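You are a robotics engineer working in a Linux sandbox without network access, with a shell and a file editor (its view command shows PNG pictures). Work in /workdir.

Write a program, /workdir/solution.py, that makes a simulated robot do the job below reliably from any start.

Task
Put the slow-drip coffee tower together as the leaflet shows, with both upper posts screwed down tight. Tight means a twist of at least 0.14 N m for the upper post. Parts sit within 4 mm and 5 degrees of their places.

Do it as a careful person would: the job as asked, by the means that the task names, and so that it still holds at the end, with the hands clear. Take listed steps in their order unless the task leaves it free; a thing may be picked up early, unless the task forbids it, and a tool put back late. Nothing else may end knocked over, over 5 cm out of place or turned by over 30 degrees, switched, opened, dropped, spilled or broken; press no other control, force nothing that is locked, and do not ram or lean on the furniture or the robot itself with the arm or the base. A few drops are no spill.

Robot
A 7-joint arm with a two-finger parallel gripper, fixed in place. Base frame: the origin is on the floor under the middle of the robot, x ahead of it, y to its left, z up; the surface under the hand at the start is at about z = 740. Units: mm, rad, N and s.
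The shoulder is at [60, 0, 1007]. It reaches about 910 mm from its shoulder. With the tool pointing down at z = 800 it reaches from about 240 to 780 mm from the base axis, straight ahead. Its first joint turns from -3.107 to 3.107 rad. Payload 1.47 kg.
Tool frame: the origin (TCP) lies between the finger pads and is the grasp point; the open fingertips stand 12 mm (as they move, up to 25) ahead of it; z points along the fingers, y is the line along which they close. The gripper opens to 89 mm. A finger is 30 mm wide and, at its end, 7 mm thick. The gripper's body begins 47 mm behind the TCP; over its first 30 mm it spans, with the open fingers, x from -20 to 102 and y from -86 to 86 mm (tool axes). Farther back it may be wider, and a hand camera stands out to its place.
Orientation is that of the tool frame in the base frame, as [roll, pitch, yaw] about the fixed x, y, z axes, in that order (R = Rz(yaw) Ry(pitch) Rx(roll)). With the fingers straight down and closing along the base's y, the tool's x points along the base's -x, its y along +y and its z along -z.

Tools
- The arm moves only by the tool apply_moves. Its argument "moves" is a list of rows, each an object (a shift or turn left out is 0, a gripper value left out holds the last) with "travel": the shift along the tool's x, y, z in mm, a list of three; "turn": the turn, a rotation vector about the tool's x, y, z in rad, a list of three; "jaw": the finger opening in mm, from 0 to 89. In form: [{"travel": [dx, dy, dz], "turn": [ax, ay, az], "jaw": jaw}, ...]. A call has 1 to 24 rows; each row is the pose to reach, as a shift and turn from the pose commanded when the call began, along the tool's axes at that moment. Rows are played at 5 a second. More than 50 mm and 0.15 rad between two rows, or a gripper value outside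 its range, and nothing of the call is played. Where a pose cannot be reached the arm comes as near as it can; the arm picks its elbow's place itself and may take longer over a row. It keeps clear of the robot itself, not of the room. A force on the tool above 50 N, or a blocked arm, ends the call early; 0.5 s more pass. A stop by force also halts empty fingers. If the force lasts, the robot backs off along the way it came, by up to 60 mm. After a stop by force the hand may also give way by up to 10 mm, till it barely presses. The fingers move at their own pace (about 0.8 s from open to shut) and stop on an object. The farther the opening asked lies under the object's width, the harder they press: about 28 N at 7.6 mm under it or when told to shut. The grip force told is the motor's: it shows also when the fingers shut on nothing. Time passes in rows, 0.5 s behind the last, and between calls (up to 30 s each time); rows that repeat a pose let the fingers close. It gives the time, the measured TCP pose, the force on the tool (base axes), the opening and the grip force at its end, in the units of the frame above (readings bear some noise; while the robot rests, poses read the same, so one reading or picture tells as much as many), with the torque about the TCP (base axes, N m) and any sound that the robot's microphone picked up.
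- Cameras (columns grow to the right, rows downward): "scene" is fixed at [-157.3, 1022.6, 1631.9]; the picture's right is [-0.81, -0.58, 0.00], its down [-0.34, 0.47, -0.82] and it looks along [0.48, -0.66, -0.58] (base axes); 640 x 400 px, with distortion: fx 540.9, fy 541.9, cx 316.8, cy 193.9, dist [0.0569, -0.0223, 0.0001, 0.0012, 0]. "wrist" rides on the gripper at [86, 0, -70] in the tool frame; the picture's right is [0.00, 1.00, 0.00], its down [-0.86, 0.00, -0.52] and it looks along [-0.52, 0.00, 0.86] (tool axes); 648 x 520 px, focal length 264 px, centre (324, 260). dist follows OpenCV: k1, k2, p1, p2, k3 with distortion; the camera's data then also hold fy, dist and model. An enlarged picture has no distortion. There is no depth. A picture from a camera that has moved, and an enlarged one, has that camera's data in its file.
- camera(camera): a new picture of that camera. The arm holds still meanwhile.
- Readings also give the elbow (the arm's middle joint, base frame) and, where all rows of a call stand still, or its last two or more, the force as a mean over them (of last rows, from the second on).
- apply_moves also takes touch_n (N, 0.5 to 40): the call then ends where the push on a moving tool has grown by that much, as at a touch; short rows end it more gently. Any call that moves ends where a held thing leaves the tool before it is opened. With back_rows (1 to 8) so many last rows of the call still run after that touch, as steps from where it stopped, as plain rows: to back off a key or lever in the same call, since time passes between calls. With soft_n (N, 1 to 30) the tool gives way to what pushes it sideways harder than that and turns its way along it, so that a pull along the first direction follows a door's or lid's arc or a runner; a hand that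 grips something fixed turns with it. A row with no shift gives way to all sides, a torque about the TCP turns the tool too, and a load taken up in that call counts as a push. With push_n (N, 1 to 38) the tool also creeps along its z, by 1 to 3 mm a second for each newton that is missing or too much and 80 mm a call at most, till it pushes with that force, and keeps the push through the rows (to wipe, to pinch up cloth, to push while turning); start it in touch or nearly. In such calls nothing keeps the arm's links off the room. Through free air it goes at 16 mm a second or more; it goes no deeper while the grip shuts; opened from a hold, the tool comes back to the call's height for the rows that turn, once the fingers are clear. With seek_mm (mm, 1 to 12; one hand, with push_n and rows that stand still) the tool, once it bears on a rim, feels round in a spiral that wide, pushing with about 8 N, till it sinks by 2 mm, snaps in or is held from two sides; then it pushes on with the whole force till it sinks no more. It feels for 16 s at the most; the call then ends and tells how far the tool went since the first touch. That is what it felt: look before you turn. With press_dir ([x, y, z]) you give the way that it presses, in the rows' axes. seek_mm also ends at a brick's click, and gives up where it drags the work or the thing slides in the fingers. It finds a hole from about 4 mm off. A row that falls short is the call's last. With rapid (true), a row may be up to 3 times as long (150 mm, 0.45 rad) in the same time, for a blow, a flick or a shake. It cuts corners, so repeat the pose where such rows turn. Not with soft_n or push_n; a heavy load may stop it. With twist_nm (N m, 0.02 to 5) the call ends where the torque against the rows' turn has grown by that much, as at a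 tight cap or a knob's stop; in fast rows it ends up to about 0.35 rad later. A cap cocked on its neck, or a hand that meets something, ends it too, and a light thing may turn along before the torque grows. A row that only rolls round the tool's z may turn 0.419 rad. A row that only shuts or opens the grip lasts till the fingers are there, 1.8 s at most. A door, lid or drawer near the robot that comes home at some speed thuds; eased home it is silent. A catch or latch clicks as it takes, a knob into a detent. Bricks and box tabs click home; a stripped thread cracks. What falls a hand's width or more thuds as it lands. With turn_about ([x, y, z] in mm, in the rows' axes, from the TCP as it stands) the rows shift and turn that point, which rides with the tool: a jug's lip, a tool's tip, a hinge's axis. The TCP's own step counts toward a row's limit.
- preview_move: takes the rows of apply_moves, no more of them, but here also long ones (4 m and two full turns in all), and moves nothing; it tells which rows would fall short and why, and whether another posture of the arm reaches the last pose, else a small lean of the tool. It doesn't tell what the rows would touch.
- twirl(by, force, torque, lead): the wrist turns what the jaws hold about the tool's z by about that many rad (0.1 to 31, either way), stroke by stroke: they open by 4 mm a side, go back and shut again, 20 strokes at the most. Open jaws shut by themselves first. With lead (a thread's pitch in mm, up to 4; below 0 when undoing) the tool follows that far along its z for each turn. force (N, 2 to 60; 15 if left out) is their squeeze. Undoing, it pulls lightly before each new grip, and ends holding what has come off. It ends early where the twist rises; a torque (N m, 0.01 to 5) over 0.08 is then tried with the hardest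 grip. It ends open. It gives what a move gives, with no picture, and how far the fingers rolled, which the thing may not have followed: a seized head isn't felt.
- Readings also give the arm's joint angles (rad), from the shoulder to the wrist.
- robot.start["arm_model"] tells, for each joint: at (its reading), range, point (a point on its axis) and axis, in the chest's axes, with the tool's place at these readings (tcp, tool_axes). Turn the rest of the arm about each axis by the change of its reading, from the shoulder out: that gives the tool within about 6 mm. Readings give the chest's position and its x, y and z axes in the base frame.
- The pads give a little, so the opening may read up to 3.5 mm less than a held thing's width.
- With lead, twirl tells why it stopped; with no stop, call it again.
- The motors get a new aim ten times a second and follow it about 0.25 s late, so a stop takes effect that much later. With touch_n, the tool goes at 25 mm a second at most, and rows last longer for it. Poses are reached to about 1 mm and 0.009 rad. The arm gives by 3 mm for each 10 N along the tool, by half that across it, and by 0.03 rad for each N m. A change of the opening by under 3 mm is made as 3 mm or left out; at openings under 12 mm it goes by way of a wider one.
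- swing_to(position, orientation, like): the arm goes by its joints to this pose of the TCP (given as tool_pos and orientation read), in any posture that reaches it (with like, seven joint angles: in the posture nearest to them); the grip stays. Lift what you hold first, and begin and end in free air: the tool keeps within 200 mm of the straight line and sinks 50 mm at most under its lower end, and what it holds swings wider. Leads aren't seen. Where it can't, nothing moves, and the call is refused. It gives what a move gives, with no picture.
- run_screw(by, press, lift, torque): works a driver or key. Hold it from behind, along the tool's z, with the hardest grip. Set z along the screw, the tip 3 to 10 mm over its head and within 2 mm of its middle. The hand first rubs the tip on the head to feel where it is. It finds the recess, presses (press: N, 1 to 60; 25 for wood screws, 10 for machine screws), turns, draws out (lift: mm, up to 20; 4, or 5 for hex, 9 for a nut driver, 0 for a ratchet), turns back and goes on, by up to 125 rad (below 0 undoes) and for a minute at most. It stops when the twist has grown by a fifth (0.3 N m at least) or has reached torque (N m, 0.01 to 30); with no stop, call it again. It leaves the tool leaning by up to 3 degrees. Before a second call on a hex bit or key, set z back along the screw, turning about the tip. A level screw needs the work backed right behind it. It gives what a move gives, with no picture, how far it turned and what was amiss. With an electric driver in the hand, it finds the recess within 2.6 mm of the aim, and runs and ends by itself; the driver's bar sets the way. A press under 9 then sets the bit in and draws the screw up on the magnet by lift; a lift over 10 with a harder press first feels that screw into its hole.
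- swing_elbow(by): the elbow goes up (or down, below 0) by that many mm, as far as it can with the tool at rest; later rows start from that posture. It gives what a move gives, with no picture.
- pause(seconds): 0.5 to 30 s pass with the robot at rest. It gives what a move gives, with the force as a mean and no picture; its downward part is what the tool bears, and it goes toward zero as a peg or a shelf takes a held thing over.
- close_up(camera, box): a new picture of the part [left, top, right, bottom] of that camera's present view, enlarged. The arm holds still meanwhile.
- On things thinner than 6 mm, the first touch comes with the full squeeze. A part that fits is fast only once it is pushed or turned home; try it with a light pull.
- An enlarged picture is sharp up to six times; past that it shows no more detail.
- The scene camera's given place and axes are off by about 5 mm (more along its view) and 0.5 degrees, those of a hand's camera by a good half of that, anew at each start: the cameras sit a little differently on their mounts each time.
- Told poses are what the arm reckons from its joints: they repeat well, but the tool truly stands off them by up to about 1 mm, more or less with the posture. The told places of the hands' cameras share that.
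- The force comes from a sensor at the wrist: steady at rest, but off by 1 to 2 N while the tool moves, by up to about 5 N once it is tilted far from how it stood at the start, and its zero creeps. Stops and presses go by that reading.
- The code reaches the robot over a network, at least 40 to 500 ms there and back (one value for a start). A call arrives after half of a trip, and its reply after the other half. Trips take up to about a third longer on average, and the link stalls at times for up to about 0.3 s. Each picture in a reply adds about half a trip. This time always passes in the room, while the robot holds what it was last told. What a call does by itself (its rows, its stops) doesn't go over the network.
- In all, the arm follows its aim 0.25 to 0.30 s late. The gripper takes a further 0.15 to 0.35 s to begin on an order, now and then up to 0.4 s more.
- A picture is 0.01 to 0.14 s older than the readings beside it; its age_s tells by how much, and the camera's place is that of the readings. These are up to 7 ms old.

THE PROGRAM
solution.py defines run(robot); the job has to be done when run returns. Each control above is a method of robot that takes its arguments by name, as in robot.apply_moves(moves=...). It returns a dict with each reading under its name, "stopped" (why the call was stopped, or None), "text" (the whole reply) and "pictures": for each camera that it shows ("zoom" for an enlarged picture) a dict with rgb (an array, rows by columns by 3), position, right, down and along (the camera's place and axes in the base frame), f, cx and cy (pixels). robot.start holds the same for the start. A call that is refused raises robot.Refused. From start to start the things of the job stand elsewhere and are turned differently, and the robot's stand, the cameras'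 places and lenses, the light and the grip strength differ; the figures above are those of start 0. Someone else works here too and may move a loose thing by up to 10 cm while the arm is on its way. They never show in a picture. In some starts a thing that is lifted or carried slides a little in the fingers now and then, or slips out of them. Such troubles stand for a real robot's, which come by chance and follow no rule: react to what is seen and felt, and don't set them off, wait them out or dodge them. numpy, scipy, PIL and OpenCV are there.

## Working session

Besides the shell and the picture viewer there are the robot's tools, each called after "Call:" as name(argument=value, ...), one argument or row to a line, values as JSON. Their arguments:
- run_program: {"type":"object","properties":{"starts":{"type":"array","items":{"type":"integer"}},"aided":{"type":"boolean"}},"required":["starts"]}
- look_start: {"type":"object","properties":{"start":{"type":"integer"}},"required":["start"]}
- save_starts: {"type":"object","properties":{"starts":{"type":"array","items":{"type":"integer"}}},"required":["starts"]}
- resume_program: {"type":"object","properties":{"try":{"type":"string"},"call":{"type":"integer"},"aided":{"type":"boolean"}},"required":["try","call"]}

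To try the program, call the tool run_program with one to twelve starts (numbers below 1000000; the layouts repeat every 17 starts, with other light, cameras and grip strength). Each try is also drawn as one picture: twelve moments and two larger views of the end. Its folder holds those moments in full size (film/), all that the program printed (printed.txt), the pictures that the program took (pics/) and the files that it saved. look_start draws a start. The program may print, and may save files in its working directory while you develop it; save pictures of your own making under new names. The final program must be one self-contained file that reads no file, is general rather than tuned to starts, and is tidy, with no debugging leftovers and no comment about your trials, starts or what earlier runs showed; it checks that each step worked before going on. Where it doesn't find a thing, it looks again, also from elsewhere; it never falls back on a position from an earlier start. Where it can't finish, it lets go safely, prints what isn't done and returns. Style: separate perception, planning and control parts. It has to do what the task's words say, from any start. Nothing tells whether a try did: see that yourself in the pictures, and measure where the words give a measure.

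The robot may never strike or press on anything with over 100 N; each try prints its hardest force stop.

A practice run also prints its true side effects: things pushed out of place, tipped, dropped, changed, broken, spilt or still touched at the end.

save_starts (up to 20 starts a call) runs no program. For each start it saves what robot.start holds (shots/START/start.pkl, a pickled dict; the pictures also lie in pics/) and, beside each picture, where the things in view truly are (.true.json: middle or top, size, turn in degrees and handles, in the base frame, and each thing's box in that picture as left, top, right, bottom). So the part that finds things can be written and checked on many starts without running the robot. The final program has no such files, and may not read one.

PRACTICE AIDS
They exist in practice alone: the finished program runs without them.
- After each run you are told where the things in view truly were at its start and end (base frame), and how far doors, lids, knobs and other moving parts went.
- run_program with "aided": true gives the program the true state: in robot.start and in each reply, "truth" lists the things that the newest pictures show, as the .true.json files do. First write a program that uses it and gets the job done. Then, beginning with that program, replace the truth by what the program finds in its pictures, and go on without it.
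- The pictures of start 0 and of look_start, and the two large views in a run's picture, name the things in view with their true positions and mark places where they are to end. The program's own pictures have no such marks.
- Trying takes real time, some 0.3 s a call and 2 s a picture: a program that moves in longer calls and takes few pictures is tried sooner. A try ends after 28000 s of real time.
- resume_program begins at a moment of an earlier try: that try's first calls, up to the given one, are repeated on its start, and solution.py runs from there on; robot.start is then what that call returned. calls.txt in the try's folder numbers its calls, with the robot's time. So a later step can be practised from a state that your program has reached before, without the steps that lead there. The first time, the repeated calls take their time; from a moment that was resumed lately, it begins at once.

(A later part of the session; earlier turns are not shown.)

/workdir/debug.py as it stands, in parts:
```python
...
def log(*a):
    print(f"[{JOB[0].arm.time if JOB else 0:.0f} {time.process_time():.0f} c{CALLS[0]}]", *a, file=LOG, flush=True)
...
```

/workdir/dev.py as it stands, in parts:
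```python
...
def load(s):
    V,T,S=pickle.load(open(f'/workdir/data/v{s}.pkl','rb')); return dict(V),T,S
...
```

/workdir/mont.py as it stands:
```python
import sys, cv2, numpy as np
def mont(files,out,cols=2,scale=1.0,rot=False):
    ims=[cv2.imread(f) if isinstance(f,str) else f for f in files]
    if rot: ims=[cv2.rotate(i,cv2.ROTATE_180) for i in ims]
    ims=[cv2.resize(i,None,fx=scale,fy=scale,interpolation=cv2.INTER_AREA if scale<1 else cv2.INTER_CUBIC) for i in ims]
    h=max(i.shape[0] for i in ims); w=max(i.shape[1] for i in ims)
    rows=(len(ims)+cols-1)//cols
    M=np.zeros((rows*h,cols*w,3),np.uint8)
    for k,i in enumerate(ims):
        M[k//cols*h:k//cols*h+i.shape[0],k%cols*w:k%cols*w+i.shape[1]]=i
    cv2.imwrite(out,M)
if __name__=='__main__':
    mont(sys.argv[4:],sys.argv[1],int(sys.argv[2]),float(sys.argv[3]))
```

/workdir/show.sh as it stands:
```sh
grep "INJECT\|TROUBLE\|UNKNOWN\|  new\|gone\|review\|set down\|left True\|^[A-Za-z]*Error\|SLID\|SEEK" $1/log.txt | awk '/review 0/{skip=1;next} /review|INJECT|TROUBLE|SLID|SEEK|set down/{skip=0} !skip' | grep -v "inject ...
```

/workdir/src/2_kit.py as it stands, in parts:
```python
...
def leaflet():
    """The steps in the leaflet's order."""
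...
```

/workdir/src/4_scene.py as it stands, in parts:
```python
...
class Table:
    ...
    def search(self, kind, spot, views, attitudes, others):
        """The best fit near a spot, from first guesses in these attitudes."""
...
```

```bash
cd /workdir && cat src/3_vision.py | sed -n 150,273p; cat src/7_control.py
```

```text
        self.scale = self.focal / self.depth(aim)

    @cached_property
    def tones(self):
        return np.log(self.light) @ OPPONENTS

    def tint(self, colour, table_tone):
        """How much each pixel looks like that colour, from 0 to 1; glass is greener than the wood round it."""
        if colour not in self.tints:
            tones, (low, high) = self.tones - table_tone, np.float32(COLOURS[colour]).T
            tint = np.clip(np.minimum(tones - low, high - tones) / np.float32([0.2, 0.06, 0.06]) + 0.5, 0, 1).min(2)
            if colour == "glass":
                round_about = cv2.GaussianBlur(tones[..., 1] * tint, (0, 0), 30 * self.scale)
                round_about /= cv2.GaussianBlur(tint, (0, 0), 30 * self.scale) + 1e-3
                tint *= np.clip((round_about - tones[..., 1]) / 0.06, 0, 1)
            self.tints = {colour: tint * self.unmasked}
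        return self.tints[colour]

    @cached_property
    def grain(self):
        """The direction of the edges near each pixel as a complex number of twice its angle, up to 1 in size."""
        slope = (cv2.Sobel(self.tones, -1, 1, 0) + 1j * cv2.Sobel(self.tones, -1, 0, 1)) / 8
        moments = np.dstack([(slope ** 2).sum(2).real, (slope ** 2).sum(2).imag, (np.abs(slope) ** 2).sum(2)])
        along, across, energy = cv2.split(cv2.GaussianBlur(moments, (0, 0), max(1.0, 0.9 * self.scale)))
        return -(along + 1j * across) / (energy + 0.0004 / max(1.0, self.scale)) * self.unmasked

    def offsets(self, points, tangents, reach):
        """Seeks an edge within reach of each point: the way across, how far off in mm, and how sure that is."""
        if not len(points):
            return np.zeros((0, 3)), np.zeros(0), np.zeros(0)
        across, pixels = unit(np.cross(tangents, points - self.eye)), self.project(points)
        along = unit(self.project(points + 0.1 * tangents) - pixels)
        normal = along[:, ::-1] * [1, -1]
        scale = ((self.project(points + 0.1 * across) - pixels) * normal).sum(1) / 0.1
        span = max(reach * np.median(np.abs(scale)), 2.0)
        steps = np.arange(-np.ceil(span) - 2, np.ceil(span) + 2.1, 0.5)
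        line = pixels[:, None] + steps[:, None] * normal[:, None]
        light = sum(sample(self.light, line + beside * along[:, None]) for beside in (-2, 0, 2))
        tones = light / light.mean(1, keepdims=True) @ OPPONENTS
        slope, steps = np.linalg.norm(tones[:, 4:] - tones[:, :-4], axis=2), steps[3:-3]
        before, here, after = slope[:, :-2], slope[:, 1:-1], slope[:, 2:]
        sure = here ** 2 / (here ** 2 + 0.04 ** 2) * ((here > before) & (here >= after))
        best = np.arange(len(points)), (sure * here ** 0.25 * np.exp(-2 * (steps / span) ** 2)).argmax(1)
        between = (before - after)[best] / np.minimum((before - 2 * here + after)[best], -1e-9)
        return across, (steps[best[1]] + 0.25 * np.clip(between, -1, 1)) / scale, sure[best]


def robust_step(slopes, offsets, weights, reach, stiffness, strain):
    """The change that best explains the offsets, against springs of the given stiffness and present strain."""
    change = np.zeros(len(strain))
    for _ in range(4):
        trust = weights / (1 + (3 * (offsets - slopes @ change) / reach) ** 2)
        change = np.linalg.solve((slopes.T * trust) @ slopes + stiffness,
                                 (slopes.T * trust) @ offsets - stiffness @ strain)
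    return change


def leeway(shift=(20, 20, 20), turn=(0.5, 0.5, 0.5), axes=np.eye(3)):
    """The stiffness that holds a fit to its first guess, from how far it may shift and turn along these axes."""
    both = np.kron(np.eye(2), axes)
    return both @ np.diag(np.r_[shift, turn] ** -2.0) @ both.T


FREE = leeway()
STANDING = leeway(turn=(1e-4, 1e-4, 0.5))
LEVEL = leeway((4, 4, 1), (1e-4, 1e-4, 0.02))
RESTING = leeway((20, 20, 0.2), (1e-4, 1e-4, 0.5))
NEARLY_FIXED = leeway((1.5, 1.5, 1.5), (1e-4, 1e-4, 1e-4))
FIXED = leeway((0.3, 0.3, 0.3), (1e-4, 1e-4, 1e-4))


def refine(guess, views, stiffness=FREE, others=(), reaches=(3, 2, 1.5, 1)):
    """Moves a thing until its edges lie on those in the pictures; its score is the share of them that then do."""
    thing = Thing(guess.kind, guess.frame)
    for reach in reaches:
        rows = []
        for view in views:
            points, tangents, weights = view.outline(thing, 120 if thing.kind.round else 200, others)
            across, offsets, sure = view.offsets(points, tangents, reach)
            blur = max(0.35, 0.7 * view.depth(thing.middle) / view.focal)
            rows.append((np.c_[across, np.cross(points - thing.middle, across)], offsets, sure, weights,
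                         np.full(len(points), blur)))
        slopes, offsets, sure, weights, blur = map(np.concatenate, zip(*rows))
        strain = np.r_[thing.middle - guess.middle, turn_of(thing.frame @ inverse(guess.frame))]
        change = robust_step(slopes, offsets, 0.1 * sure * weights / blur ** 2, reach, stiffness, strain)
        thing.frame = shifted(thing.turned(rotation(change[3:])).frame, change[:3])
        close = np.exp(-0.5 * ((offsets - slopes @ change) / blur) ** 2)
        thing.score = float((weights * sure * close).sum() / (weights.sum() + 10))
    return thing


def sweep(guess, views, shifts, others=(), tints=None):
    """Tries a thing at all these shifts and gives the best; tints are the views' maps of its colour."""
    total, weight = np.zeros(len(shifts)), 5.0
    inside = guess.points[::max(1, len(guess.kind.shape.points) // 30)]
    for index, view in enumerate(views):
        points, tangents, weights = view.outline(guess, 40, others)
        pixels = view.project(points)
        direction = unit(view.project(points + 0.1 * tangents) - pixels) @ [1, -1j]
        moves = (view.project(guess.middle + shifts) - view.project(guess.middle))[:, None]
        total += (view.grain[view.cells(pixels + moves)] @ (weights * direction ** 2).astype(np.complex64)).real
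        if tints:
            total += 0.5 * weights.sum() * tints[index][view.cells(view.project(inside) + moves)].mean(1)
        weight += weights.sum()
    return Thing(guess.kind, shifted(guess.frame, shifts[total.argmax()]), total.max() / weight)


def refit_in_hand(held, view):
    """Where a held thing is now: about where it was, unless the picture shows that it has slid or turned."""
    axes, grip = view.tool[:3, :3], view.tool[:3, 3] + fingertip(view.opening) / 2 * view.tool[:3, 2]
    ray = unit(held.middle - view.eye)
    snug = leeway((0.7, 0.5, 0.05), (0.005, 0.02, 0.005), np.c_[np.cross(axes[:, 1], ray), axes[:, 1], ray])
    loose = leeway((5, 0.5, 5), (0.005, 0.2, 0.005), axes)
    shifts = lattice(spread(-18, 18, 1.2), [0], spread(-2, 2, 2)) @ axes.T
    best = fit = refine(held, [view], snug, (), (3, 2, 1, 0.7))
    for pitches in (0.12 * np.r_[-4:5], 0.12 * np.r_[-13:-4, 5:14]):
        frames = (pose(grip + slide * axes[:, 2], rotation(pitch * axes[:, 1])) @ shifted(held.frame, -grip)
                  for pitch, slide in product(pitches, np.arange(-10, 26, 5)))
        guesses = ranked(sweep(Thing(held.kind, frame), [view], shifts) for frame in frames)
        slid = [refine(guess, [view], loose, (), (3, 2, 1.5, 1, 0.7)) for guess in [best] + guesses[:3]]
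        best = best_of([best] + slid, fit, 0.1)
        if best.score > FOUND:
            break
    return best


# ======================================================================================
# Control
# ======================================================================================

class Trouble(Exception):
    """Something has not gone as planned."""


class OutOfReach(Trouble):
    """The arm could not go all the way, though nothing stopped it."""


class Arm:
    """The robot's moves and the hand's readings.

    Rows count from the pose last commanded, which the hand only reaches to within a millimetre. That pose,
    the aim, is reckoned from the rows sent and from the readings since the last stop.
    """

    def __init__(self, robot):
        self.robot = robot
        self.note(robot.start)
        self.reckon()

    def note(self, reply):
        self.tool, self.joints = tool_pose(reply), np.array(reply["joint angles"])
        self.opening, self.force = reply["opening"], np.array(reply["wrist_force"])
        return reply

    def reckon(self, sent=None):
        if sent is None or self.off_by(sent) > 3:
            self.aim, self.readings = self.tool, 1
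        else:
            self.readings = min(self.readings + 1, 8)
            self.aim = between(sent, self.tool, 1 / self.readings)

    def off_by(self, target):
        return apart(self.tool, target)

    def play(self, poses, **options):
        """Plays the poses as rows; gives why they were stopped, if they were."""
        while poses:
            batch, poses = poses[:24], poses[24:]
            steps = [inverse(self.aim) @ target for target in batch]
            rows = [{"travel": step[:3, 3].tolist(), "turn": turn_of(step).tolist()} for step in steps]
            stopped = self.note(self.robot.apply_moves(moves=rows, **options))["stopped"]
            self.reckon(None if stopped else batch[-1])
            if stopped or (poses and self.off_by(batch[-1]) > 8):
                return stopped
        return None

    def follow(self, path):
        """Goes along a path through free air, easing in and out."""
        if not path:
            return
        fine = [tool for a, b in zip([self.aim] + path, path) for tool in line(a, b, STEP_SHIFT / 8, STEP_TURN / 8)]
        rows = [fine[k] for k in range(min(3, len(fine) - 1), len(fine) - 3, 8)] + fine[-3:-2] + fine[-1:]
        stopped = self.play(rows)
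        if stopped:
            raise Trouble(f"a move was stopped ({stopped})")
        if self.off_by(path[-1]) > 15:
            raise OutOfReach("a move fell short")

    def feel(self, path, step=5.0, touch=6.0):
        """Goes slowly along a path; tells whether it was stopped short of the end, as by a touch."""
        rows = [tool for a, b in zip([self.aim] + path, path) for tool in line(a, b, step, 0.04)]
        return self.play(rows, touch_n=touch) is not None or self.off_by(path[-1]) > 8

    def lower(self, home, touch=5.0):
        """Lowers the hand till it bears on something, giving way to lead-ins; tells how far short of home it is."""
        goal, short = shifted(home, -4 * UP), np.inf
        while True:
            self.feel([goal], 1.5, touch)
            before, short = short, (self.tool - home)[2, 3]
            if short < 1.5 or short > before - 0.7:
                return short
            goal[:2, 3] = self.tool[:2, 3]

    def seek(self, home, push):
        """Feels round for the hole under the hand and presses down there; tells how far short of home it ends."""
        down = -UP @ self.aim[:3, :3]
        self.note(self.robot.apply_moves(moves=4 * [{}], push_n=push, seek_mm=3.0, press_dir=down.tolist()))
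        self.reckon()
        return (self.tool - home)[2, 3]

    def jaw(self, opening):
        self.note(self.robot.apply_moves(moves=[{"jaw": float(opening)}]))

    def swing(self, tool, joints):
        """Goes by the joints to a pose, in the posture nearest to these; tells whether the robot would."""
        angles = Rotation.from_matrix(tool[:3, :3]).as_euler("xyz")
        try:
            reply = self.note(self.robot.swing_to(position=tool[:3, 3].tolist(), orientation=angles.tolist(),
                                                  like=joints.tolist()))
        except self.robot.Refused:
            return False
        self.aim, self.readings = (self.tool, 1) if reply["stopped"] else (tool, 4)
        return not reply["stopped"]

    def repose(self, joints):
        """Brings the arm back to a posture that it has strayed from, by small steps and with the tool in place."""
        if abs(self.joints[2]) > 0.45 or abs(self.joints[4] - joints[4]) > 1.5:
            for like in np.linspace(self.joints, joints, 2 + int(np.abs(joints - self.joints).max() / 0.4))[1:]:
                self.swing(self.aim, like)

    def travel(self, leg):
        """Follows poses through open air in their postures, a few at a time where the wrist is nearly straight."""
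        while leg:
            count = next((k + 1 for k, (_, joints) in enumerate(leg)
                          if abs(joints[5]) < 0.5 and np.abs(joints - leg[0][1]).max() > 0.35), len(leg))
            self.repose(leg[0][1])
            self.follow([tool for tool, _ in leg[:count]])
            self.repose(leg[count - 1][1])
            leg = leg[count:]

    def unwind(self):
        """Rolls the wrist back to the middle of its range."""
        self.follow([self.aim @ turned(-share * self.joints[6] * UP) for share in (0.5, 1.0)])

    def twirl(self, **arguments):
        reply = self.note(self.robot.twirl(**arguments))
        self.reckon()
        return reply


class Camera:
    """The hand camera."""

    def __init__(self, robot, arm):
        self.robot, self.arm, self.correction = robot, arm, np.eye(4)
        picture = robot.start["pictures"]["wrist"]
        self.mount = inverse(arm.tool) @ camera_pose(picture)
        self.focal, self.centre = picture["f"], np.array([picture["cx"], picture["cy"]])
        self.size = np.array(picture["rgb"].shape[1::-1])

    def sight_from(self, tool):
        return Sight(tool @ self.mount @ self.correction, self.focal, self.centre, self.size, tool, self.arm.opening)

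    def whole(self, aim):
        picture = self.robot.camera(camera="wrist")["pictures"]["wrist"]
        return View(picture, self.mount, self.correction, self.arm.opening, aim)

    def close_up(self, points, border):
        """An enlarged picture of these points and so many mm round them."""
        sight, aim = self.sight_from(self.arm.tool), points.mean(0)
        pixels, border = sight.project(points), border * self.focal / max(sight.depth(aim), 30)
        low, high = (np.clip(corner, 0, self.size) for corner in (pixels.min(0) - border, pixels.max(0) + border))
        extent = self.size * np.clip(((high - low) / self.size).max(), 0.2, 1)
        corner = np.clip((low + high - extent) / 2, 0, self.size - extent)
        picture = self.robot.close_up(camera="wrist", box=[*corner.tolist(), *(corner + extent).tolist()])
        return View(picture["pictures"]["zoom"], self.mount, self.correction, self.arm.opening, aim)
```

```bash
cd /workdir && cat src/4_scene.py
```

```text
# ======================================================================================
# Perception: finding things on the table
# ======================================================================================

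NOMINAL_TABLE = 740.0
NEIGHBOURS_HEIGHT = 125.0               # furniture beside the table is taken to rise so far above it
LEAFLET_SLOPE, LEAFLET_HEIGHT = 1.5, 260.0
CLOSE_REACHES = (4, 3, 2, 1, 0.7)
PLAN_CELL = 4.5
FLOOR_PLAN = PLAN_CELL * lattice(np.arange(-20, 240), np.arange(-170, 220), [0.0]).reshape(260, 390, 3)


def plan_cells(points, fineness=1):
    """Indices into the floor plan, or into one whose cells are so many times finer."""
    whole = (fineness * ((points[..., :2] - FLOOR_PLAN[0, 0, :2]) / PLAN_CELL + 0.5)).astype(int)
    whole = np.clip(whole, 0, fineness * np.array(FLOOR_PLAN.shape[:2]) - 1)
    return whole[..., 0], whole[..., 1]


def disc(radius):
    return cv2.getStructuringElement(cv2.MORPH_ELLIPSE, (2 * round(radius) + 1,) * 2)


def all_round(tilt, step):
    """Rotations that tilt the z axis so far, in directions about a step apart."""
    count = max(1, int(np.ceil(2 * np.pi * np.sin(tilt) / step - 0.01)))
    return [axes_along(np.sin(tilt) * level(2 * np.pi * k / count) + np.cos(tilt) * UP) for k in range(count)]


@cache
def attitudes_of(kind):
    """The ways in which a thing may lie, in groups, each with how likely it is."""
    if not kind.round:
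        return [([rotation(yaw * UP) for yaw in np.arange(0, np.pi, 0.04)], 1.0)]
    groups = {(0,): 1.0, (15, 30): 0.3, (45, 60, 75, 90, 105): 0.25, (125, 150, 180): 0.1}
    step = min(0.27, 8 / kind.shape.radius)
    return [([axes for tilt in np.radians(tilts) for axes in all_round(tilt, step)], odds)
            for tilts, odds in groups.items()]


def stood_up(thing, foot):
    """The thing set upright on the spot, with its foot at that height."""
    axes = np.eye(3) if thing.kind.round else rotation(heading(thing.frame[:3, 0]) * UP)
    offset = axes @ thing.kind.shape.middle
    return Thing(thing.kind, pose([*(thing.middle - offset)[:2], foot], axes))


def foreground(things, kind):
    """The things, but for the flat ones against which that kind stands out."""
    return [thing for thing in things if thing.kind not in BOARDS and (thing.kind is not BASE or kind is CYLINDER)]


def nearest_views(views, thing, others=()):
    """The four best of the views that show a good part of a thing."""
    views = [view for view in views if view.shows(thing.probes, others).mean() > 0.3]
    return sorted(views, key=lambda view: np.linalg.norm(view.aim - thing.middle))[:4]


def lengthwise(fit, views, others):
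    """The fit or, if the pictures bear that out better, a long thing slid along itself or a lying one end over end."""
    if not fit.kind.round:
        slides = lattice(spread(-15, 15, 1.5), spread(-3, 3, 1.5), [0]) @ fit.frame[:3, :3].T
        guesses = [Thing(fit.kind, fit.frame @ pose(far * X)) for far in range(-120, 121, 30) if fit.kind.grips]
    else:
        slides = spread(-0.5, 0.5, 1.5 / fit.kind.shape.radius)[:, None] * fit.kind.shape.radius * fit.axis
        guesses = [fit.turned(rotation(np.pi * unit(np.cross(UP, fit.axis))))] * bool(abs(fit.axis[2]) < 0.7)
    rivals = [refine(sweep(guess, views, slides, others), views, FREE, others, CLOSE_REACHES) for guess in guesses]
    return best_of([fit] + rivals, fit, 0.03)


def turned_about(fit, views, others):
    """The fit or, if it leaves doubt and close views bear that out better, a round part in another attitude."""
    if fit.score > BEYOND_DOUBT or not fit.kind.round:
        return fit
    shifts = lattice(*3 * [spread(-12, 12, 2.4)])
    guesses = ranked(sweep(fit.turned(axes @ fit.frame[:3, :3].T), views, shifts)
                     for attitudes, _ in attitudes_of(fit.kind) for axes in attitudes)
    return best_of([fit] + [refit(guess, views, others) for guess in guesses[:3]], fit, 0.06)


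def refit(thing, views, others, stiffness=FREE):
    """A thing refitted near where it was, and upright unless the pictures speak against that."""
    stiffness = stiffness if thing.kind.grips else LEVEL
    seen = refine(thing, views, stiffness, others, CLOSE_REACHES)
    if seen.score < PLAINLY_FOUND:
        may_have_turned = stiffness is FREE and not (thing.kind.round and thing.axis[2] > 0.99)
        yaws = (0, -0.08, 0.08, -0.16, 0.16) if may_have_turned else (0,)
        shifts = lattice(*2 * [spread(-8, 8, 1.5)], [0])
        nearby = best_of([sweep(thing.turned(rotation(yaw * UP)), views, shifts, others) for yaw in yaws])
        seen = best_of([seen, refine(nearby, views, stiffness, others, CLOSE_REACHES[1:])], seen, 0.05)
    if stiffness is not FREE:
        return seen
    seen = lengthwise(seen, views, others)
    if seen.axis[2] < np.cos(0.12):
        return seen
    upright = refine(seen.turned(axes_along(seen.axis).T), views, STANDING, others, CLOSE_REACHES[-3:])
    return best_of([upright, seen], upright, 0.06)


def bears_out(seen, thing):
    """Whether a fit is good enough; one that stays where the thing was needs less to go on."""
    return seen.score > FOUND * (0.75 if np.linalg.norm(seen.points - thing.points, axis=1).max() < 3.5 else 1)


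def measure(thing, views, others, stiffness):
    """A thing refitted from close views; None if one that should show it there doesn't."""
    views = [view for view in views if view.outline(thing, 120, others)[2].sum() > 15]
    if not views:
        return None
    seen = refit(thing, views, others, stiffness)
    if stiffness is FREE:
        seen = turned_about(seen, views, others)
    scores = [refine(seen, [view], FIXED, others, (1,)).score for view in views]
    return seen if bears_out(seen, thing) and min(scores) > 0.5 * FOUND else None


def confirm(thing, views, others):
    """Refits a thing in place if these views show it well; tells whether it is still there."""
    views = nearest_views(views, thing, others)
    if len(views) < 2:
        return True
    seen = refit(thing, views, others)
    if not bears_out(seen, thing):
        return False
    thing.frame = seen.frame
    return True


def calibrate(base, views, felt_height=None):
    """Finds how the camera sits on its mount, and the base's pose, from pictures of the base from all round."""
    base, correction, stiffness = Thing(base.kind, base.frame), np.eye(4), 1e-3 * np.eye(10)
    if felt_height:
        base.frame, stiffness[2, 2] = stood_up(base, felt_height).frame, 1e9
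    for reach in (9, 6, 4, 3, 2, 1.5, 1, 1):
        rows = []
        for view in views:
            view.stand_at(view.told @ correction)
            points, tangents, weights = view.outline(base, 300)
            across, offsets, sure = view.offsets(points, tangents, reach)
            rows.append((np.c_[across, np.cross(points - base.middle, across)[:, 2], -across @ view.frame[:3, :3],
                               np.cross(across, points - view.eye) @ view.frame[:3, :3]], offsets, sure * weights))
        slopes, offsets, weights = map(np.concatenate, zip(*rows))
        change = robust_step(slopes, offsets, weights, reach, stiffness, np.zeros(10))
        base.frame = pose(base.frame[:3, 3] + change[:3], rotation(change[3] * UP) @ base.frame[:3, :3])
        correction = correction @ pose(change[4:7], rotation(change[7:]))
    for view in views:
        view.stand_at(view.told @ correction)
    return base, correction


class Table:
    """The table top as the views show it, and the search for things on it."""

    def __init__(self, views):
        self.height, self.refuted = NOMINAL_TABLE, []
        ahead = FLOOR_PLAN[(np.abs(np.linalg.norm(FLOOR_PLAN, axis=2) - 550) < 130)] + self.height * UP
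        tones = np.vstack([view.tones[view.cells(view.project(ahead[view.shows(ahead)]))] for view in views])
        self.tone = np.median(tones[tones[:, 0] > np.percentile(tones[:, 0], 90) - 0.4], 0)
        self.trace(views)

    def plan_of(self, colour, views, height=0.0, area=None, others=()):
        """The colour's share in each cell of the floor plan at that height, and how many views show the cell."""
        area = np.ones(FLOOR_PLAN.shape[:2], bool) if area is None else area
        points = FLOOR_PLAN[area] + (self.height + height) * UP
        share, count = np.zeros((2, *area.shape), np.float32)
        for view in views:
            tint, shown = view.tint(colour, self.tone).copy(), view.shows(points)
            for other in others:
                for piece in other.pieces:
                    view.paint_out(tint, piece)
            share[area] += tint[view.cells(view.project(points))] * shown
            count[area] += shown
        return share / np.maximum(count, 1), count

    def trace(self, views):
        """Outlines the table top, and the leaflet that stands at its back."""
        wood = cv2.morphologyEx(np.uint8(self.plan_of("wood", views)[0] > 0.7), cv2.MORPH_OPEN, disc(2))
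        outline = max(cv2.findContours(wood, cv2.RETR_EXTERNAL, cv2.CHAIN_APPROX_SIMPLE)[0], key=cv2.contourArea)
        hull = cv2.approxPolyDP(cv2.convexHull(outline), 1.0, True)
        self.top = cv2.fillConvexPoly(np.zeros_like(wood), hull, 1) > 0
        corners = FLOOR_PLAN[hull[:, 0, 1], hull[:, 0, 0]]
        sides = np.roll(corners, -1, 0) - corners
        front = np.argmax(np.linalg.norm(sides, axis=1) / np.linalg.norm(corners + sides / 2, axis=1))
        self.back = unit(np.cross(sides[front], UP))
        self.back *= np.sign(self.back @ corners[front])
        robot = np.int32([[np.argmin(np.abs(FLOOR_PLAN[0, :, 1])) + k, 0] for k in (-60, 60)])[:, None]
        free = cv2.fillConvexPoly(np.zeros_like(wood), cv2.convexHull(np.vstack([hull, robot])), 1)
        self.surroundings = NEIGHBOURS_HEIGHT * (1.0 - cv2.dilate(free, disc(2)))
        self.ground = cv2.dilate(np.uint8(self.top), disc(4)) > 0    # where something may have come to lie
        paper = cv2.morphologyEx(np.uint8(self.plan_of("steel", views)[0] > 0.5), cv2.MORPH_CLOSE, disc(2))
        depth, side = FLOOR_PLAN @ self.back, FLOOR_PLAN @ np.cross(UP, self.back)
        for blob in cv2.findContours(paper, cv2.RETR_EXTERNAL, cv2.CHAIN_APPROX_NONE)[0]:
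            cells = blob[:, 0, 1], blob[:, 0, 0]
            if np.ptp(side[cells]) > 100 and depth[cells].min() > corners[front] @ self.back + 250:
                ramp = np.clip(LEAFLET_SLOPE * (depth - depth[cells].min() + 6), 0, LEAFLET_HEIGHT)
                ramp *= (side > side[cells].min() - 15) & (side < side[cells].max() + 15)
                self.surroundings = np.maximum(self.surroundings, ramp)
                self.ground &= ramp < 15

    def yield_to(self, part):
        """Moves the surroundings back a little if a part has been seen to lie within them."""
        cells = plan_cells(part.middle + 0.7 * (part.points - part.middle))
        for _ in range(3):
            if (self.surroundings[cells] == NEIGHBOURS_HEIGHT).any():
                self.surroundings = cv2.erode(self.surroundings, disc(1))

    def zones(self):
        """Circles, as (middle, radius), that together cover the table as far as the arm reaches."""
        cells = FLOOR_PLAN[self.top & self.ground & (np.linalg.norm(FLOOR_PLAN, axis=2) < 880)]
        strips = np.array_split(cells[np.argsort(cells @ np.cross(UP, self.back))], 4)
        halves = [half for strip in strips for half in np.array_split(strip[np.argsort(strip @ self.back)], 2)]
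        return [(half.mean(0), 200) for half in halves]

    def outline_seeds(self, kind, views, others):
        """Spots where the outline of an upright thing of that kind meets edges, each with its votes."""
        shifts, fits = lattice(*2 * [spread(-5 * PLAN_CELL, 5 * PLAN_CELL, 2.5)], (0, BOARD_TOP / 2, BOARD_TOP)), []
        for spot in FLOOR_PLAN[::10, ::10][self.ground[::10, ::10]]:
            guess = Thing(kind, pose(spot + self.height * UP))
            fits.append(sweep(guess, nearest_views(views, guess), shifts))
        return [(fit.middle * [1, 1, 0], fit.score) for fit in fits
                if fit.score > 0.1 and all(other.distance(fit.middle) > 15 for other in others)]

    def colour_seeds(self, kind, views, others):
        """Spots in the colour of that kind of thing, each with its votes; strips along the border don't count."""
        size = min(kind.shape.radius, 28 if kind.round else np.inf) / PLAN_CELL
        area, votes = self.ground, np.zeros(self.top.shape, np.float32)
        for height in {kind.shape.middle[2] * kind.round + 5, 15}:
            share, seen = self.plan_of(kind.colour, views, height, area, others)
            share = cv2.morphologyEx(np.where(area, share ** 2, 1), cv2.MORPH_TOPHAT, disc(20))
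            votes = np.maximum(votes, cv2.GaussianBlur(share * np.minimum(seen / 2, 1), (0, 0), 0.45 * size))
        peaks = (votes == cv2.dilate(votes, disc(0.6 * size))) & (votes > 0.02)
        return list(zip(FLOOR_PLAN[peaks], votes[peaks]))

    def seeds(self, kind, count, views, others):
        """The likeliest spots for that kind of thing: so many by its colour and, for glass, as many by its outline."""
        others, seeds = foreground(others, kind), []
        for seeder in [self.outline_seeds] * (kind.colour == "glass") + [self.colour_seeds]:
            enough = len(seeds) + count
            for spot, votes in sorted(seeder(kind, views, others), key=lambda seed: -seed[1]):
                if len(seeds) < enough and all(np.linalg.norm(spot - known) > 10 for known, _ in seeds):
                    seeds.append((spot, votes))
        return seeds

    def propped(self, kind, spot, views, others):
        """The middle of the long body of that kind's colour round a spot, and the attitudes that lie along it."""
        spot = spot * [1, 1, 0]
        area, body = self.top & (np.linalg.norm(FLOOR_PLAN - spot, axis=2) < 200), [spot + [X, -X]]
        for height in range(4, 220, 9):
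            share, seen = self.plan_of(kind.colour, views, height, area, foreground(others, kind))
            body.append(FLOOR_PLAN[share * np.minimum(seen / 3, 1) > 0.7] + height * UP)
        along, middle = cv2.fitLine(np.float32(np.vstack(body)), cv2.DIST_WELSCH, 30, 0.1, 0.01).reshape(2, 3)
        angles = lattice(spread(-np.pi / 2, np.pi / 2, 0.2), spread(-0.06, 0.06, 0.06) - np.arcsin(along[2]),
                         spread(-0.04, 0.04, 0.04) + heading(along))
        return middle * [1, 1, 0], Rotation.from_euler("xyz", angles).as_matrix()

    def search(self, kind, spot, views, attitudes, others):
        """The best fit near a spot, from first guesses in these attitudes."""
        sunk = 0 if self.top[plan_cells(spot)] else 10    # into the gap beside the table
        floor = spot[2] - 4 if spot[2] > self.height + 25 else self.height - sunk
        spot, span = np.r_[spot[:2], floor + 20], 8 + 0.22 * kind.shape.radius
        others = [other for other in others if other.distance(spot) < 150]
        views = sorted(views, key=lambda view: np.linalg.norm(view.aim - spot) - 1e4 * view.shows(spot[None])[0])[:4]
        step = max(2.5, 1.8 / np.mean([view.scale for view in views]), span / 12)
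        tints, guesses = [view.tint(kind.colour, self.tone) for view in views], []
        for axes in attitudes:
            rests = kind.rests if axes[2, 2] > 0.999 else (0, 3.5, 7, 10, 14, 18)
            guess = Thing(kind, pose(axes=axes))
            guess.frame = shifted(guess.frame, [*(spot - guess.middle)[:2], floor - guess.points[:, 2].min()])
            shifts = lattice(spread(-span, span, step), spread(-span, span, step), rests)
            guesses.append(sweep(guess, views, shifts, others if len(attitudes) == 1 else (), tints))
        guesses = ranked(guesses)[:4 if kind.round else 20]
        fits = [refine(guess, views, FREE if kind.grips else STANDING, others, (1.5 * step, step, 1.5, 1))
                for guess in guesses if guess is guesses[0] or guess.score > 0.78 * guesses[0].score]
        fits = [self.settled(lengthwise(fit, views, others), views, others) for fit in ranked(fits)[:4]]
        return best_of([self.judged(fit, views, others) for fit in fits])

    def settled(self, fit, views, others):
        """The fit, or the thing upright on what is under it where the pictures bear that out about as well."""
        options = [fit]
        for rest in fit.kind.rests:
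            if fit.axis[2] > 0.97 and abs(fit.frame[2, 3] - self.height - rest) < 5:
                options.append(refine(stood_up(fit, self.height + rest), views, RESTING, others, (2, 1)))
                options[-1].score += 0.04
        return best_of(options)

    def judged(self, fit, views, others):
        """The fit, marked down where its colour is wrong, it was barely seen or it could not lie so."""
        inside = fit.points[::7]
        shown = [view.shows(inside, others) for view in views]
        shares = [view.tint(fit.kind.colour, self.tone)[view.cells(view.project(inside))][seen]
                  for view, seen in zip(views, shown)]
        fit.score *= min(1.0, (0.85 if fit.kind.colour == "glass" else 0.4) + 2 * np.concatenate(shares + [[0]]).mean())
        heights = fit.points[:, 2] - self.height
        gaps = [np.where(self.top[plan_cells(fit.points)], heights, np.abs(heights))]
        gaps += [other.distance(fit.points) for other in others]
        doubts = [sum(seen.mean() > 0.3 for seen in shown) < 2,
                  fit.kind.round and min(gap.min() for gap in gaps) > 3,
                  any(np.mean(gap < -2.5) > 0.03 for gap in gaps),
                  any(np.linalg.norm(other.middle - fit.middle) < 12 for other in others)]
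        doubts += [other.kind is fit.kind and np.abs(other.points - fit.points).mean() < 3 for other in self.refuted]
        fit.score *= 0.65 ** sum(doubts)
        return fit

    def find(self, kind, wanted, views, others, hints=(), least=FOUND):
        """Up to so many things of that kind, apart from those that are known; the hints are tried first.

        The longer the search goes on, the fainter the finds that it is content with, down to the least score.
        """
        seeds, found = [(hint, 1.0) for hint in hints] + self.seeds(kind, 14, views, others), []
        searches = [(votes * odds, spot, attitudes) for spot, votes in seeds for attitudes, odds in attitudes_of(kind)]
        if kind is SHELF:
            searches += [(votes / 2, *self.propped(kind, spot, views, others)) for spot, votes in seeds[:4]]
        for done, (_, spot, attitudes) in enumerate(sorted(searches, key=lambda search: -search[0])):
            if sum(thing.score > max(PLAINLY_FOUND - 0.004 * done, FOUND + 0.05) for thing in found) >= wanted:
                break
            if all(thing.score < PLAINLY_FOUND or np.linalg.norm((thing.middle - spot)[:2]) > kind.shape.radius * 0.7
                   for thing in found):
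                fit = self.search(kind, spot, views, attitudes, others)
                rivals = [thing for thing in found if np.mean(thing.distance(fit.points) < 1.5) > 0.1]
                if fit.score > max([least] + [rival.score for rival in rivals]):
                    found = [thing for thing in found if thing not in rivals] + [fit]
        return ranked(found)[:wanted]

    def board_under(self, shelf, views):
        """The parts board that a shelf lies on."""
        along = shelf.frame[:3, 0] * np.sign(shelf.frame[:3, 1] @ self.back)
        frame = pose([*shelf.frame[:2, 3], self.height], rotation(heading(along) * UP))
        return best_of([refine(Thing(kind, frame), views, RESTING, [shelf]) for kind in BOARDS])
```

```bash
cd /workdir && cat > t61.py <<'E'
from dev import *
import re
from collections import defaultdict
S=defaultdict(list)
steps=leaflet()
for d in sorted(glob.glob('runs/02[345]_start*')):
    try: D=pickle.load(open(d+'/end.pkl','rb'))
    except Exception as e: print(d,e); continue
    fits={tuple(f[1]):f[2] for f in D['fits'] if f[0]=='measure'}; h=D['table']['height']
    kind=None
    for l in open(d+'/log.txt'):
        if 'STEP' in l: kind=l.split()[4]; last=None; taken=False
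        if 'set down' in l or 'TROUBLE' in l: kind=None
        if 'taken' in l: taken=True
        m=re.search(r'measure (\w+) \[([\d, ]+)\] d',l)
        if m and kind and taken: last=fits[tuple(map(int,m[2].split(',')))]
        m=re.search(r'lower from .* to \[(.*)\] calls',l)
        if m and kind and last:
            z=float(m[1].split()[2]); lz=last[2][2,3]-h
            noms=[0]+[s.height for s in steps if s.kind.name==last[0]]; off=min((lz-n for n in noms),key=abs)
            if z<6: S[kind].append((z,off,z+off))
for k,v in S.items():
    v=np.array(v); print(f'{k:9s} n {len(v)} felt-vs-measured {np.percentile(v[:,0],[0,5,50,95,100])} lm off {np.percentile(v[:,1],[0,5,50,95,100])} felt-vs-nominal {np.percentile(v[:,2],[0,5,50,95,100])}')
E
python3 t61.py | sed 's/  */ /g'
```

```text
server n 71 felt-vs-measured [-1.45 -0.85 -0.29 0.23 0.5 ] lm off [-0.52 -0.3 0.06 0.55 0.73] felt-vs-nominal [-1.33 -0.92 -0.31 0.36 0.63]
funnel n 71 felt-vs-measured [0.13 0.48 1.1 1.76 2.34] lm off [-1.24 -1.04 -0.6 -0.2 0.26] felt-vs-nominal [-0.44 -0.25 0.41 1.18 1.64]
shelf n 66 felt-vs-measured [-0.47 -0.38 0.2 0.75 1.01] lm off [-0.36 -0.32 0.15 0.5 1.15] felt-vs-nominal [-0.46 -0.29 0.32 0.98 1.76]
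post n 68 felt-vs-measured [2.81 3.12 4.47 5.18 5.81] lm off [-0.28 -0.21 0.2 0.82 1.18] felt-vs-nominal [3.06 3.32 4.75 5.43 5.81]
cylinder n 67 felt-vs-measured [-1.29 -1.1 -0.51 0.53 5.61] lm off [-0.53 -0.25 0.22 0.74 1.13] felt-vs-nominal [-1.07 -0.82 -0.19 0.73 5.77]
spreader n 65 felt-vs-measured [-1.18 -0.71 0.12 1.05 1.36] lm off [-0.49 -0.26 0.06 0.65 1.17] felt-vs-nominal [-0.92 -0.63 0.16 1.09 2.05]
valve n 61 felt-vs-measured [-3.65 -2.78 -0.58 0.44 1.05] lm off [-0.49 -0.12 0.3 0.68 0.86] felt-vs-nominal [-3.04 -2.14 -0.35 0.62 1.35]
finial n 55 felt-vs-measured [-0.58 -0.09 0.6 1.36 1.86] lm off [-1.27 -1.04 -0.6 -0.04 0.29] felt-vs-nominal [-0.99 -0.65 0.06 0.73 1.26]
globe n 53 felt-vs-measured [-1.45 -0.91 0.25 0.75 1.13] lm off [-0.61 -0.38 -0.05 0.56 1.09] felt-vs-nominal [-1.62 -0.99 0.21 0.82 1.61]
lid n 51 felt-vs-measured [-1.59 -0.88 -0.1 0.67 0.97] lm off [-0.49 -0.33 0.08 0.63 0.72] felt-vs-nominal [-1.69 -0.89 0.1 0.78 0.95]
```

```bash
cd /workdir && bash show.sh runs/025_start219 | tail -32; echo; bash show.sh runs/025_start221 | tail -30
```

```text
[659] new shelf [567.8 348.5 754.8] tilt 10.0 score 0.82
[659] new valve [485.9 304.4 751.9] tilt 90.9 score 0.55
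[659] gone valve [516.2 309.1 757.2] tilt 0.0 score 0.62
[709] TROUBLE a move was stopped (stopped in row 2: the held thing left the tool; the commanded pose is now th
[745] new shelf [567.9 346.8 755.2] tilt 10.0 score 0.77
[1394] INJECT spreader [264.0, 484.2, 864.0]
[1418] new spreader [271.9 489.5 753.5] tilt 145.7 score 0.58
[1418] UNKNOWN drip valve [485.0, 293.0, 752.0] 90.0 93
[1559] set down [561.06 122.36 767.94] [-0.24 0.97 0. ]
[1596] new spreader [551.3 140.9 761.3] tilt 119.8 score 0.56
[1596] new valve [485.3 292.5 752.4] tilt 92.9 score 0.64
[1596] gone valve [485. 304.8 752.5] tilt 92.4 score 0.62
[1596] gone spreader [557.7 134.8 768. ] tilt 90.0 score 0.00
[1689] set down [559.3 129.65 757.24] [-0.1 0.41 0.91]
[1691] TROUBLE a move was stopped (stopped in row 4: the held thing left the tool; the commanded pose is now t
[1712] new spreader [580.2 115.4 761.1] tilt 121.6 score 0.52
[1806] set down [559.3 129.65 757.24] [-0.1 0.41 0.91]
[1847] new spreader [557. 130.9 763.1] tilt 0.0 score 0.72
[1847] gone spreader [558.4 135.1 769.8] tilt 24.9 score 0.00
[1919] INJECT shelf [295.2, 632.3, 980.8]
[1949] new shelf [262.9 651.9 762.2] tilt 0.0 score 0.75
[2048] SLID 213 d [-0.74 -0.09 3.17] [ 0. 1.2 -0. ] score 0.79
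[2102] set down [570.81 113.93 762.44] [-0.22 0.97 0. ]
[2214] SLID 231 d [-1.37 0.85 1.69] [-0. 1.6 0.1] score 0.74
[2399] INJECT globe [453.1, 442.6, 1059.0]
[2426] new globe [476.5 568. 765.5] tilt 66.0 score 0.56
[2454] TROUBLE no globe can be reached [524.7 452.5 889.8] 0.0
[2527] TROUBLE no globe can be reached [ 46.6 602. 1091.1] 0.0
[2608] TROUBLE no globe can be reached [ 46.4 601.6 1091.2] 0.0
[2684] TROUBLE no globe can be reached [ 46.3 601.4 1090.7] 0.0
 if len(TROUBLES) > MAXT[0] or (len(TROUBLES) > 3 and len(set(TROUBLES[-4:])) == 1 and "slipped" not in TROUBL
RuntimeError: too many troubles

[234] INJECT server [477.4, 49.2, 978.2]
[261] new server [ 272.9 -111. 769.9] tilt 121.5 score 0.54
[261] UNKNOWN drip server [484.0, 55.0, 813.0] 0.0 30
[306] verify [37, 38, 39, 40] server [ 272.9 -111. 769.9] tilt 121.5 score 0.54 -> gone
[391] review 3 views 41-52 missing ['server']
[391] UNKNOWN drip server [484.0, 55.0, 813.0] 0.0 30
[443] new server [484.6 55. 813.1] tilt 30.0 score 0.55
[544] INJECT funnel [504.3, -44.4, 906.5]
[568] new globe [487. -97.6 767.3] tilt 101.0 score 0.64
[568] new funnel [494. -42.1 749.5] tilt 0.0 score 0.89
[568] gone globe [499.8 -93.9 766.4] tilt 84.0 score 0.70
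[715] TROUBLE a shelf could not be lifted [609.7 400.6 830.4] 61.9
[775] INJECT shelf [591.2, 63.9, 924.4]
[801] new shelf [671.9 93.7 752.9] tilt 19.6 score 0.86
[879] INJECT post [494.8, -128.3, 894.5]
[901] new post [ 520.5 -187.8 803.5] tilt 0.0 score 0.77
[1105] INJECT post [618.9, 141.4, 937.2]
[1132] new post [603.5 192.7 793.5] tilt 0.0 score 0.72
[1405] SLID 151 d [-1.26 0.15 2.67] [0. 0.8 0. ] score 0.72
[1463] INJECT spreader [414.2, -403.6, 879.5]
[1489] new spreader [ 397.2 -395.2 758.7] tilt 21.7 score 0.71
[1600] SLID 171 d [-0.69 -0.06 2.86] [-0. 1. 0.] score 0.86
[1614] TROUBLE no shelf can be reached [566.7 96.3 944.5] 23.7
[1644] TROUBLE no shelf can be reached [528.4 239.2 987. ] 23.7
[1716] TROUBLE no shelf can be reached [ 307.7 471.5 1050.6] 23.7
[1795] TROUBLE no shelf can be reached [ 308.6 472.2 1050.8] 23.7
 if len(TROUBLES) > MAXT[0] or (len(TROUBLES) > 3 and len(set(TROUBLES[-4:])) == 1 and "slipped" not in TROUBL
RuntimeError: too many troubles
```

```bash
cd /workdir && ls runs/025_start219/film runs/025_start221/film | head -40; python3 - <<'E'
import cv2,glob,numpy as np
ims=[]
for d in ('219','221'):
    f=sorted(glob.glob(f'runs/025_start{d}/film/*'))[-2:]
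    ims.append(np.hstack([cv2.resize(cv2.imread(x),(640,440)) for x in f]))
cv2.imwrite('tmp/a.png',np.vstack(ims))
E
```

```text
runs/025_start219/film:
00_0s.png
01_51s.png
02_111s.png
03_220s.png
04_342s.png
05_528s.png
06_902s.png
07_1165s.png
08_1444s.png
09_1799s.png
10_2214s.png
11_2684s.png

runs/025_start221/film:
00_0s.png
01_43s.png
02_88s.png
03_132s.png
04_221s.png
05_359s.png
06_536s.png
07_735s.png
08_1080s.png
09_1328s.png
10_1551s.png
11_1796s.png
```

View /workdir/tmp/a.png

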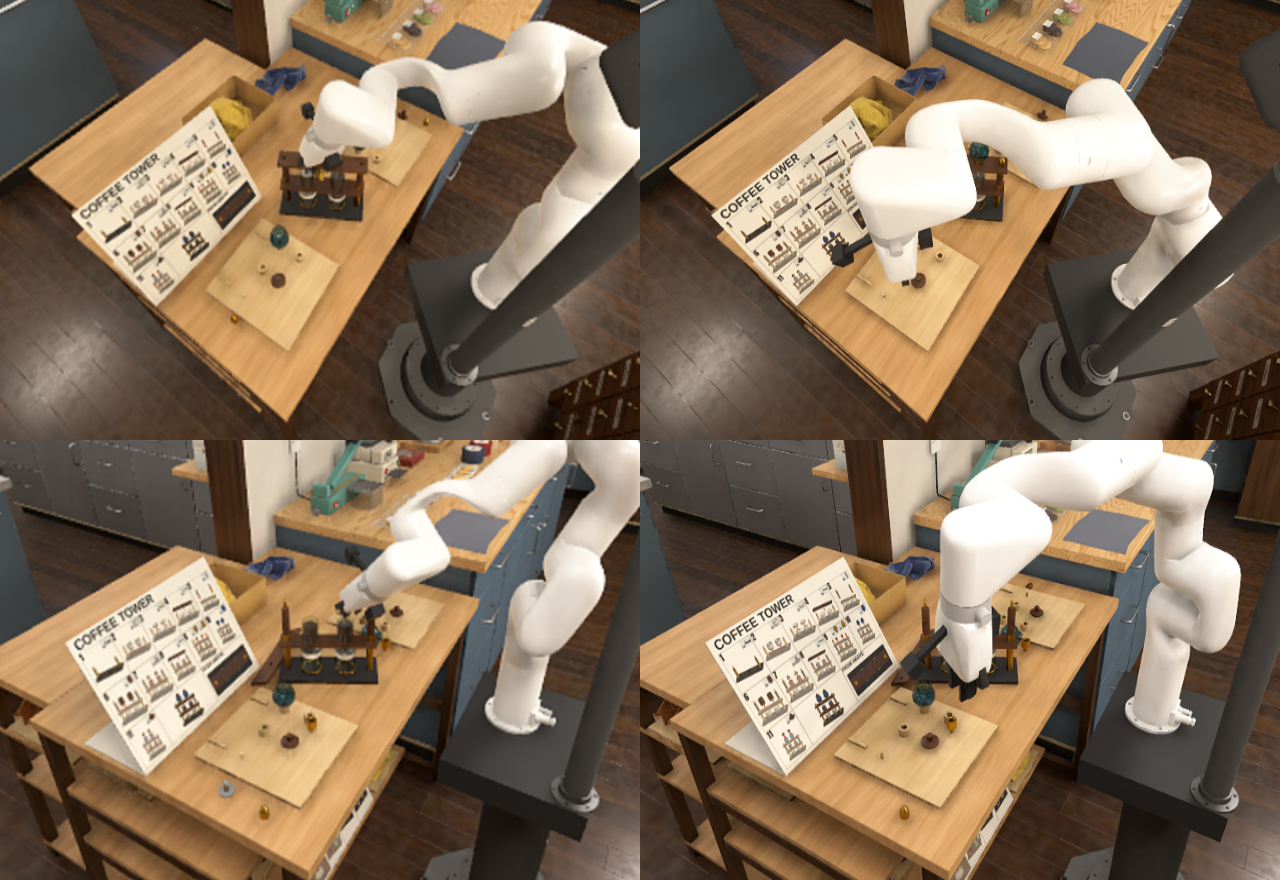

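```bash
cd /workdir && cat t25.py; grep -n "review" runs/025_start221/log.txt | sed 's/  */ /g' | cut -c1-80; grep -n "review" runs/025_start219/log.txt | tail -5| sed 's/  */ /g' | cut -c1-80
```

```text
from dev import *
# t25.py size run:dump:x,y,z[:radius] : crops of the dump's views round a point
size=int(sys.argv[1]); ims=[]
for a in sys.argv[2:]:
    d,name,p,*m=a.split(':'); r=Run(d,name); p=np.array(eval(p),float); rad=float(m[0]) if m else 80; vs=[r.view(n) for n in r.views]
    vs=sorted(vs,key=lambda v:np.linalg.norm(v.aim-p)-1e4*v.shows(p[None])[0])[:4]
    for v in vs:
        c=v.project(p); w=rad*v.focal/v.depth(p); ims.append(cv2.resize(cv2.getRectSubPix(v.rgb[...,::-1].copy(),(int(2*w),)*2,tuple(map(float,c))),(size,size),interpolation=cv2.INTER_CUBIC))
cv2.imwrite('tmp/a.png',np.vstack([np.hstack(ims[i:i+4]) for i in range(0,len(ims),4)]))
2:[138 45 c65] review 0 views 12-23 base [522.9 73.9 739.97] mount [ 0.63 -0.13 
44:[261 216 c118] review 2 views 33-36 base [522.8 74.08 740.08] mount [ 0.63 -0
48:[391 606 c158] review 3 views 41-52 base [522.97 73.91 740.07] mount [ 0.63 -
50:[443 617 c170] review 4 views 53-57 base [522.84 74.2 740.09] mount [ 0.63 -0
71:[568 646 c232] review 6 views 72-75 base [522.71 73.95 740.3 ] mount [ 0.63 -
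100:[748 672 c323] review 8 views 92-95 base [522.71 73.95 740.3 ] mount [ 0.63 
109:[801 685 c345] review 10 views 98-101 base [522.72 74.14 740.48] mount [ 0.6
128:[901 698 c390] review 12 views 111-114 base [522.67 73.42 740.46] mount [ 0.
151:[1132 716 c460] review 14 views 126-129 base [522.72 73.98 740.46] mount [ 0
194:[1489 750 c583] review 16 views 156-159 base [522.77 73.93 740.68] mount [ 0
218:[1644 782 c659] review 18 views 174-177 base [522.92 74.1 740.31] mount [ 0.
221:[1716 798 c691] review 20 views 178-189 base [522.87 73.93 740.08] mount [ 0
224:[1795 812 c725] review 22 views 190-201 base [522.94 73.78 740.15] mount [ 0
293:[2136 488 c942] review 21 views 219-222 base [396.83 422.78 740.17] mount [ 
343:[2426 534 c1116] review 23 views 258-261 base [396.28 422.56 740.12] mount [
348:[2527 560 c1162] review 25 views 266-277 base [396.45 422.96 740.07] mount [
351:[2608 585 c1195] review 27 views 278-289 base [396.5 423.01 740.13] mount [ 
354:[2684 606 c1228] review 29 views 290-301 base [396.45 422.96 740.13] mount [
```

```bash
cd /workdir && python3 t25.py 330 025_start221:before10:672,94,752:170 025_start219:before23:476,568,765:110
```

```text
(no output)
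```

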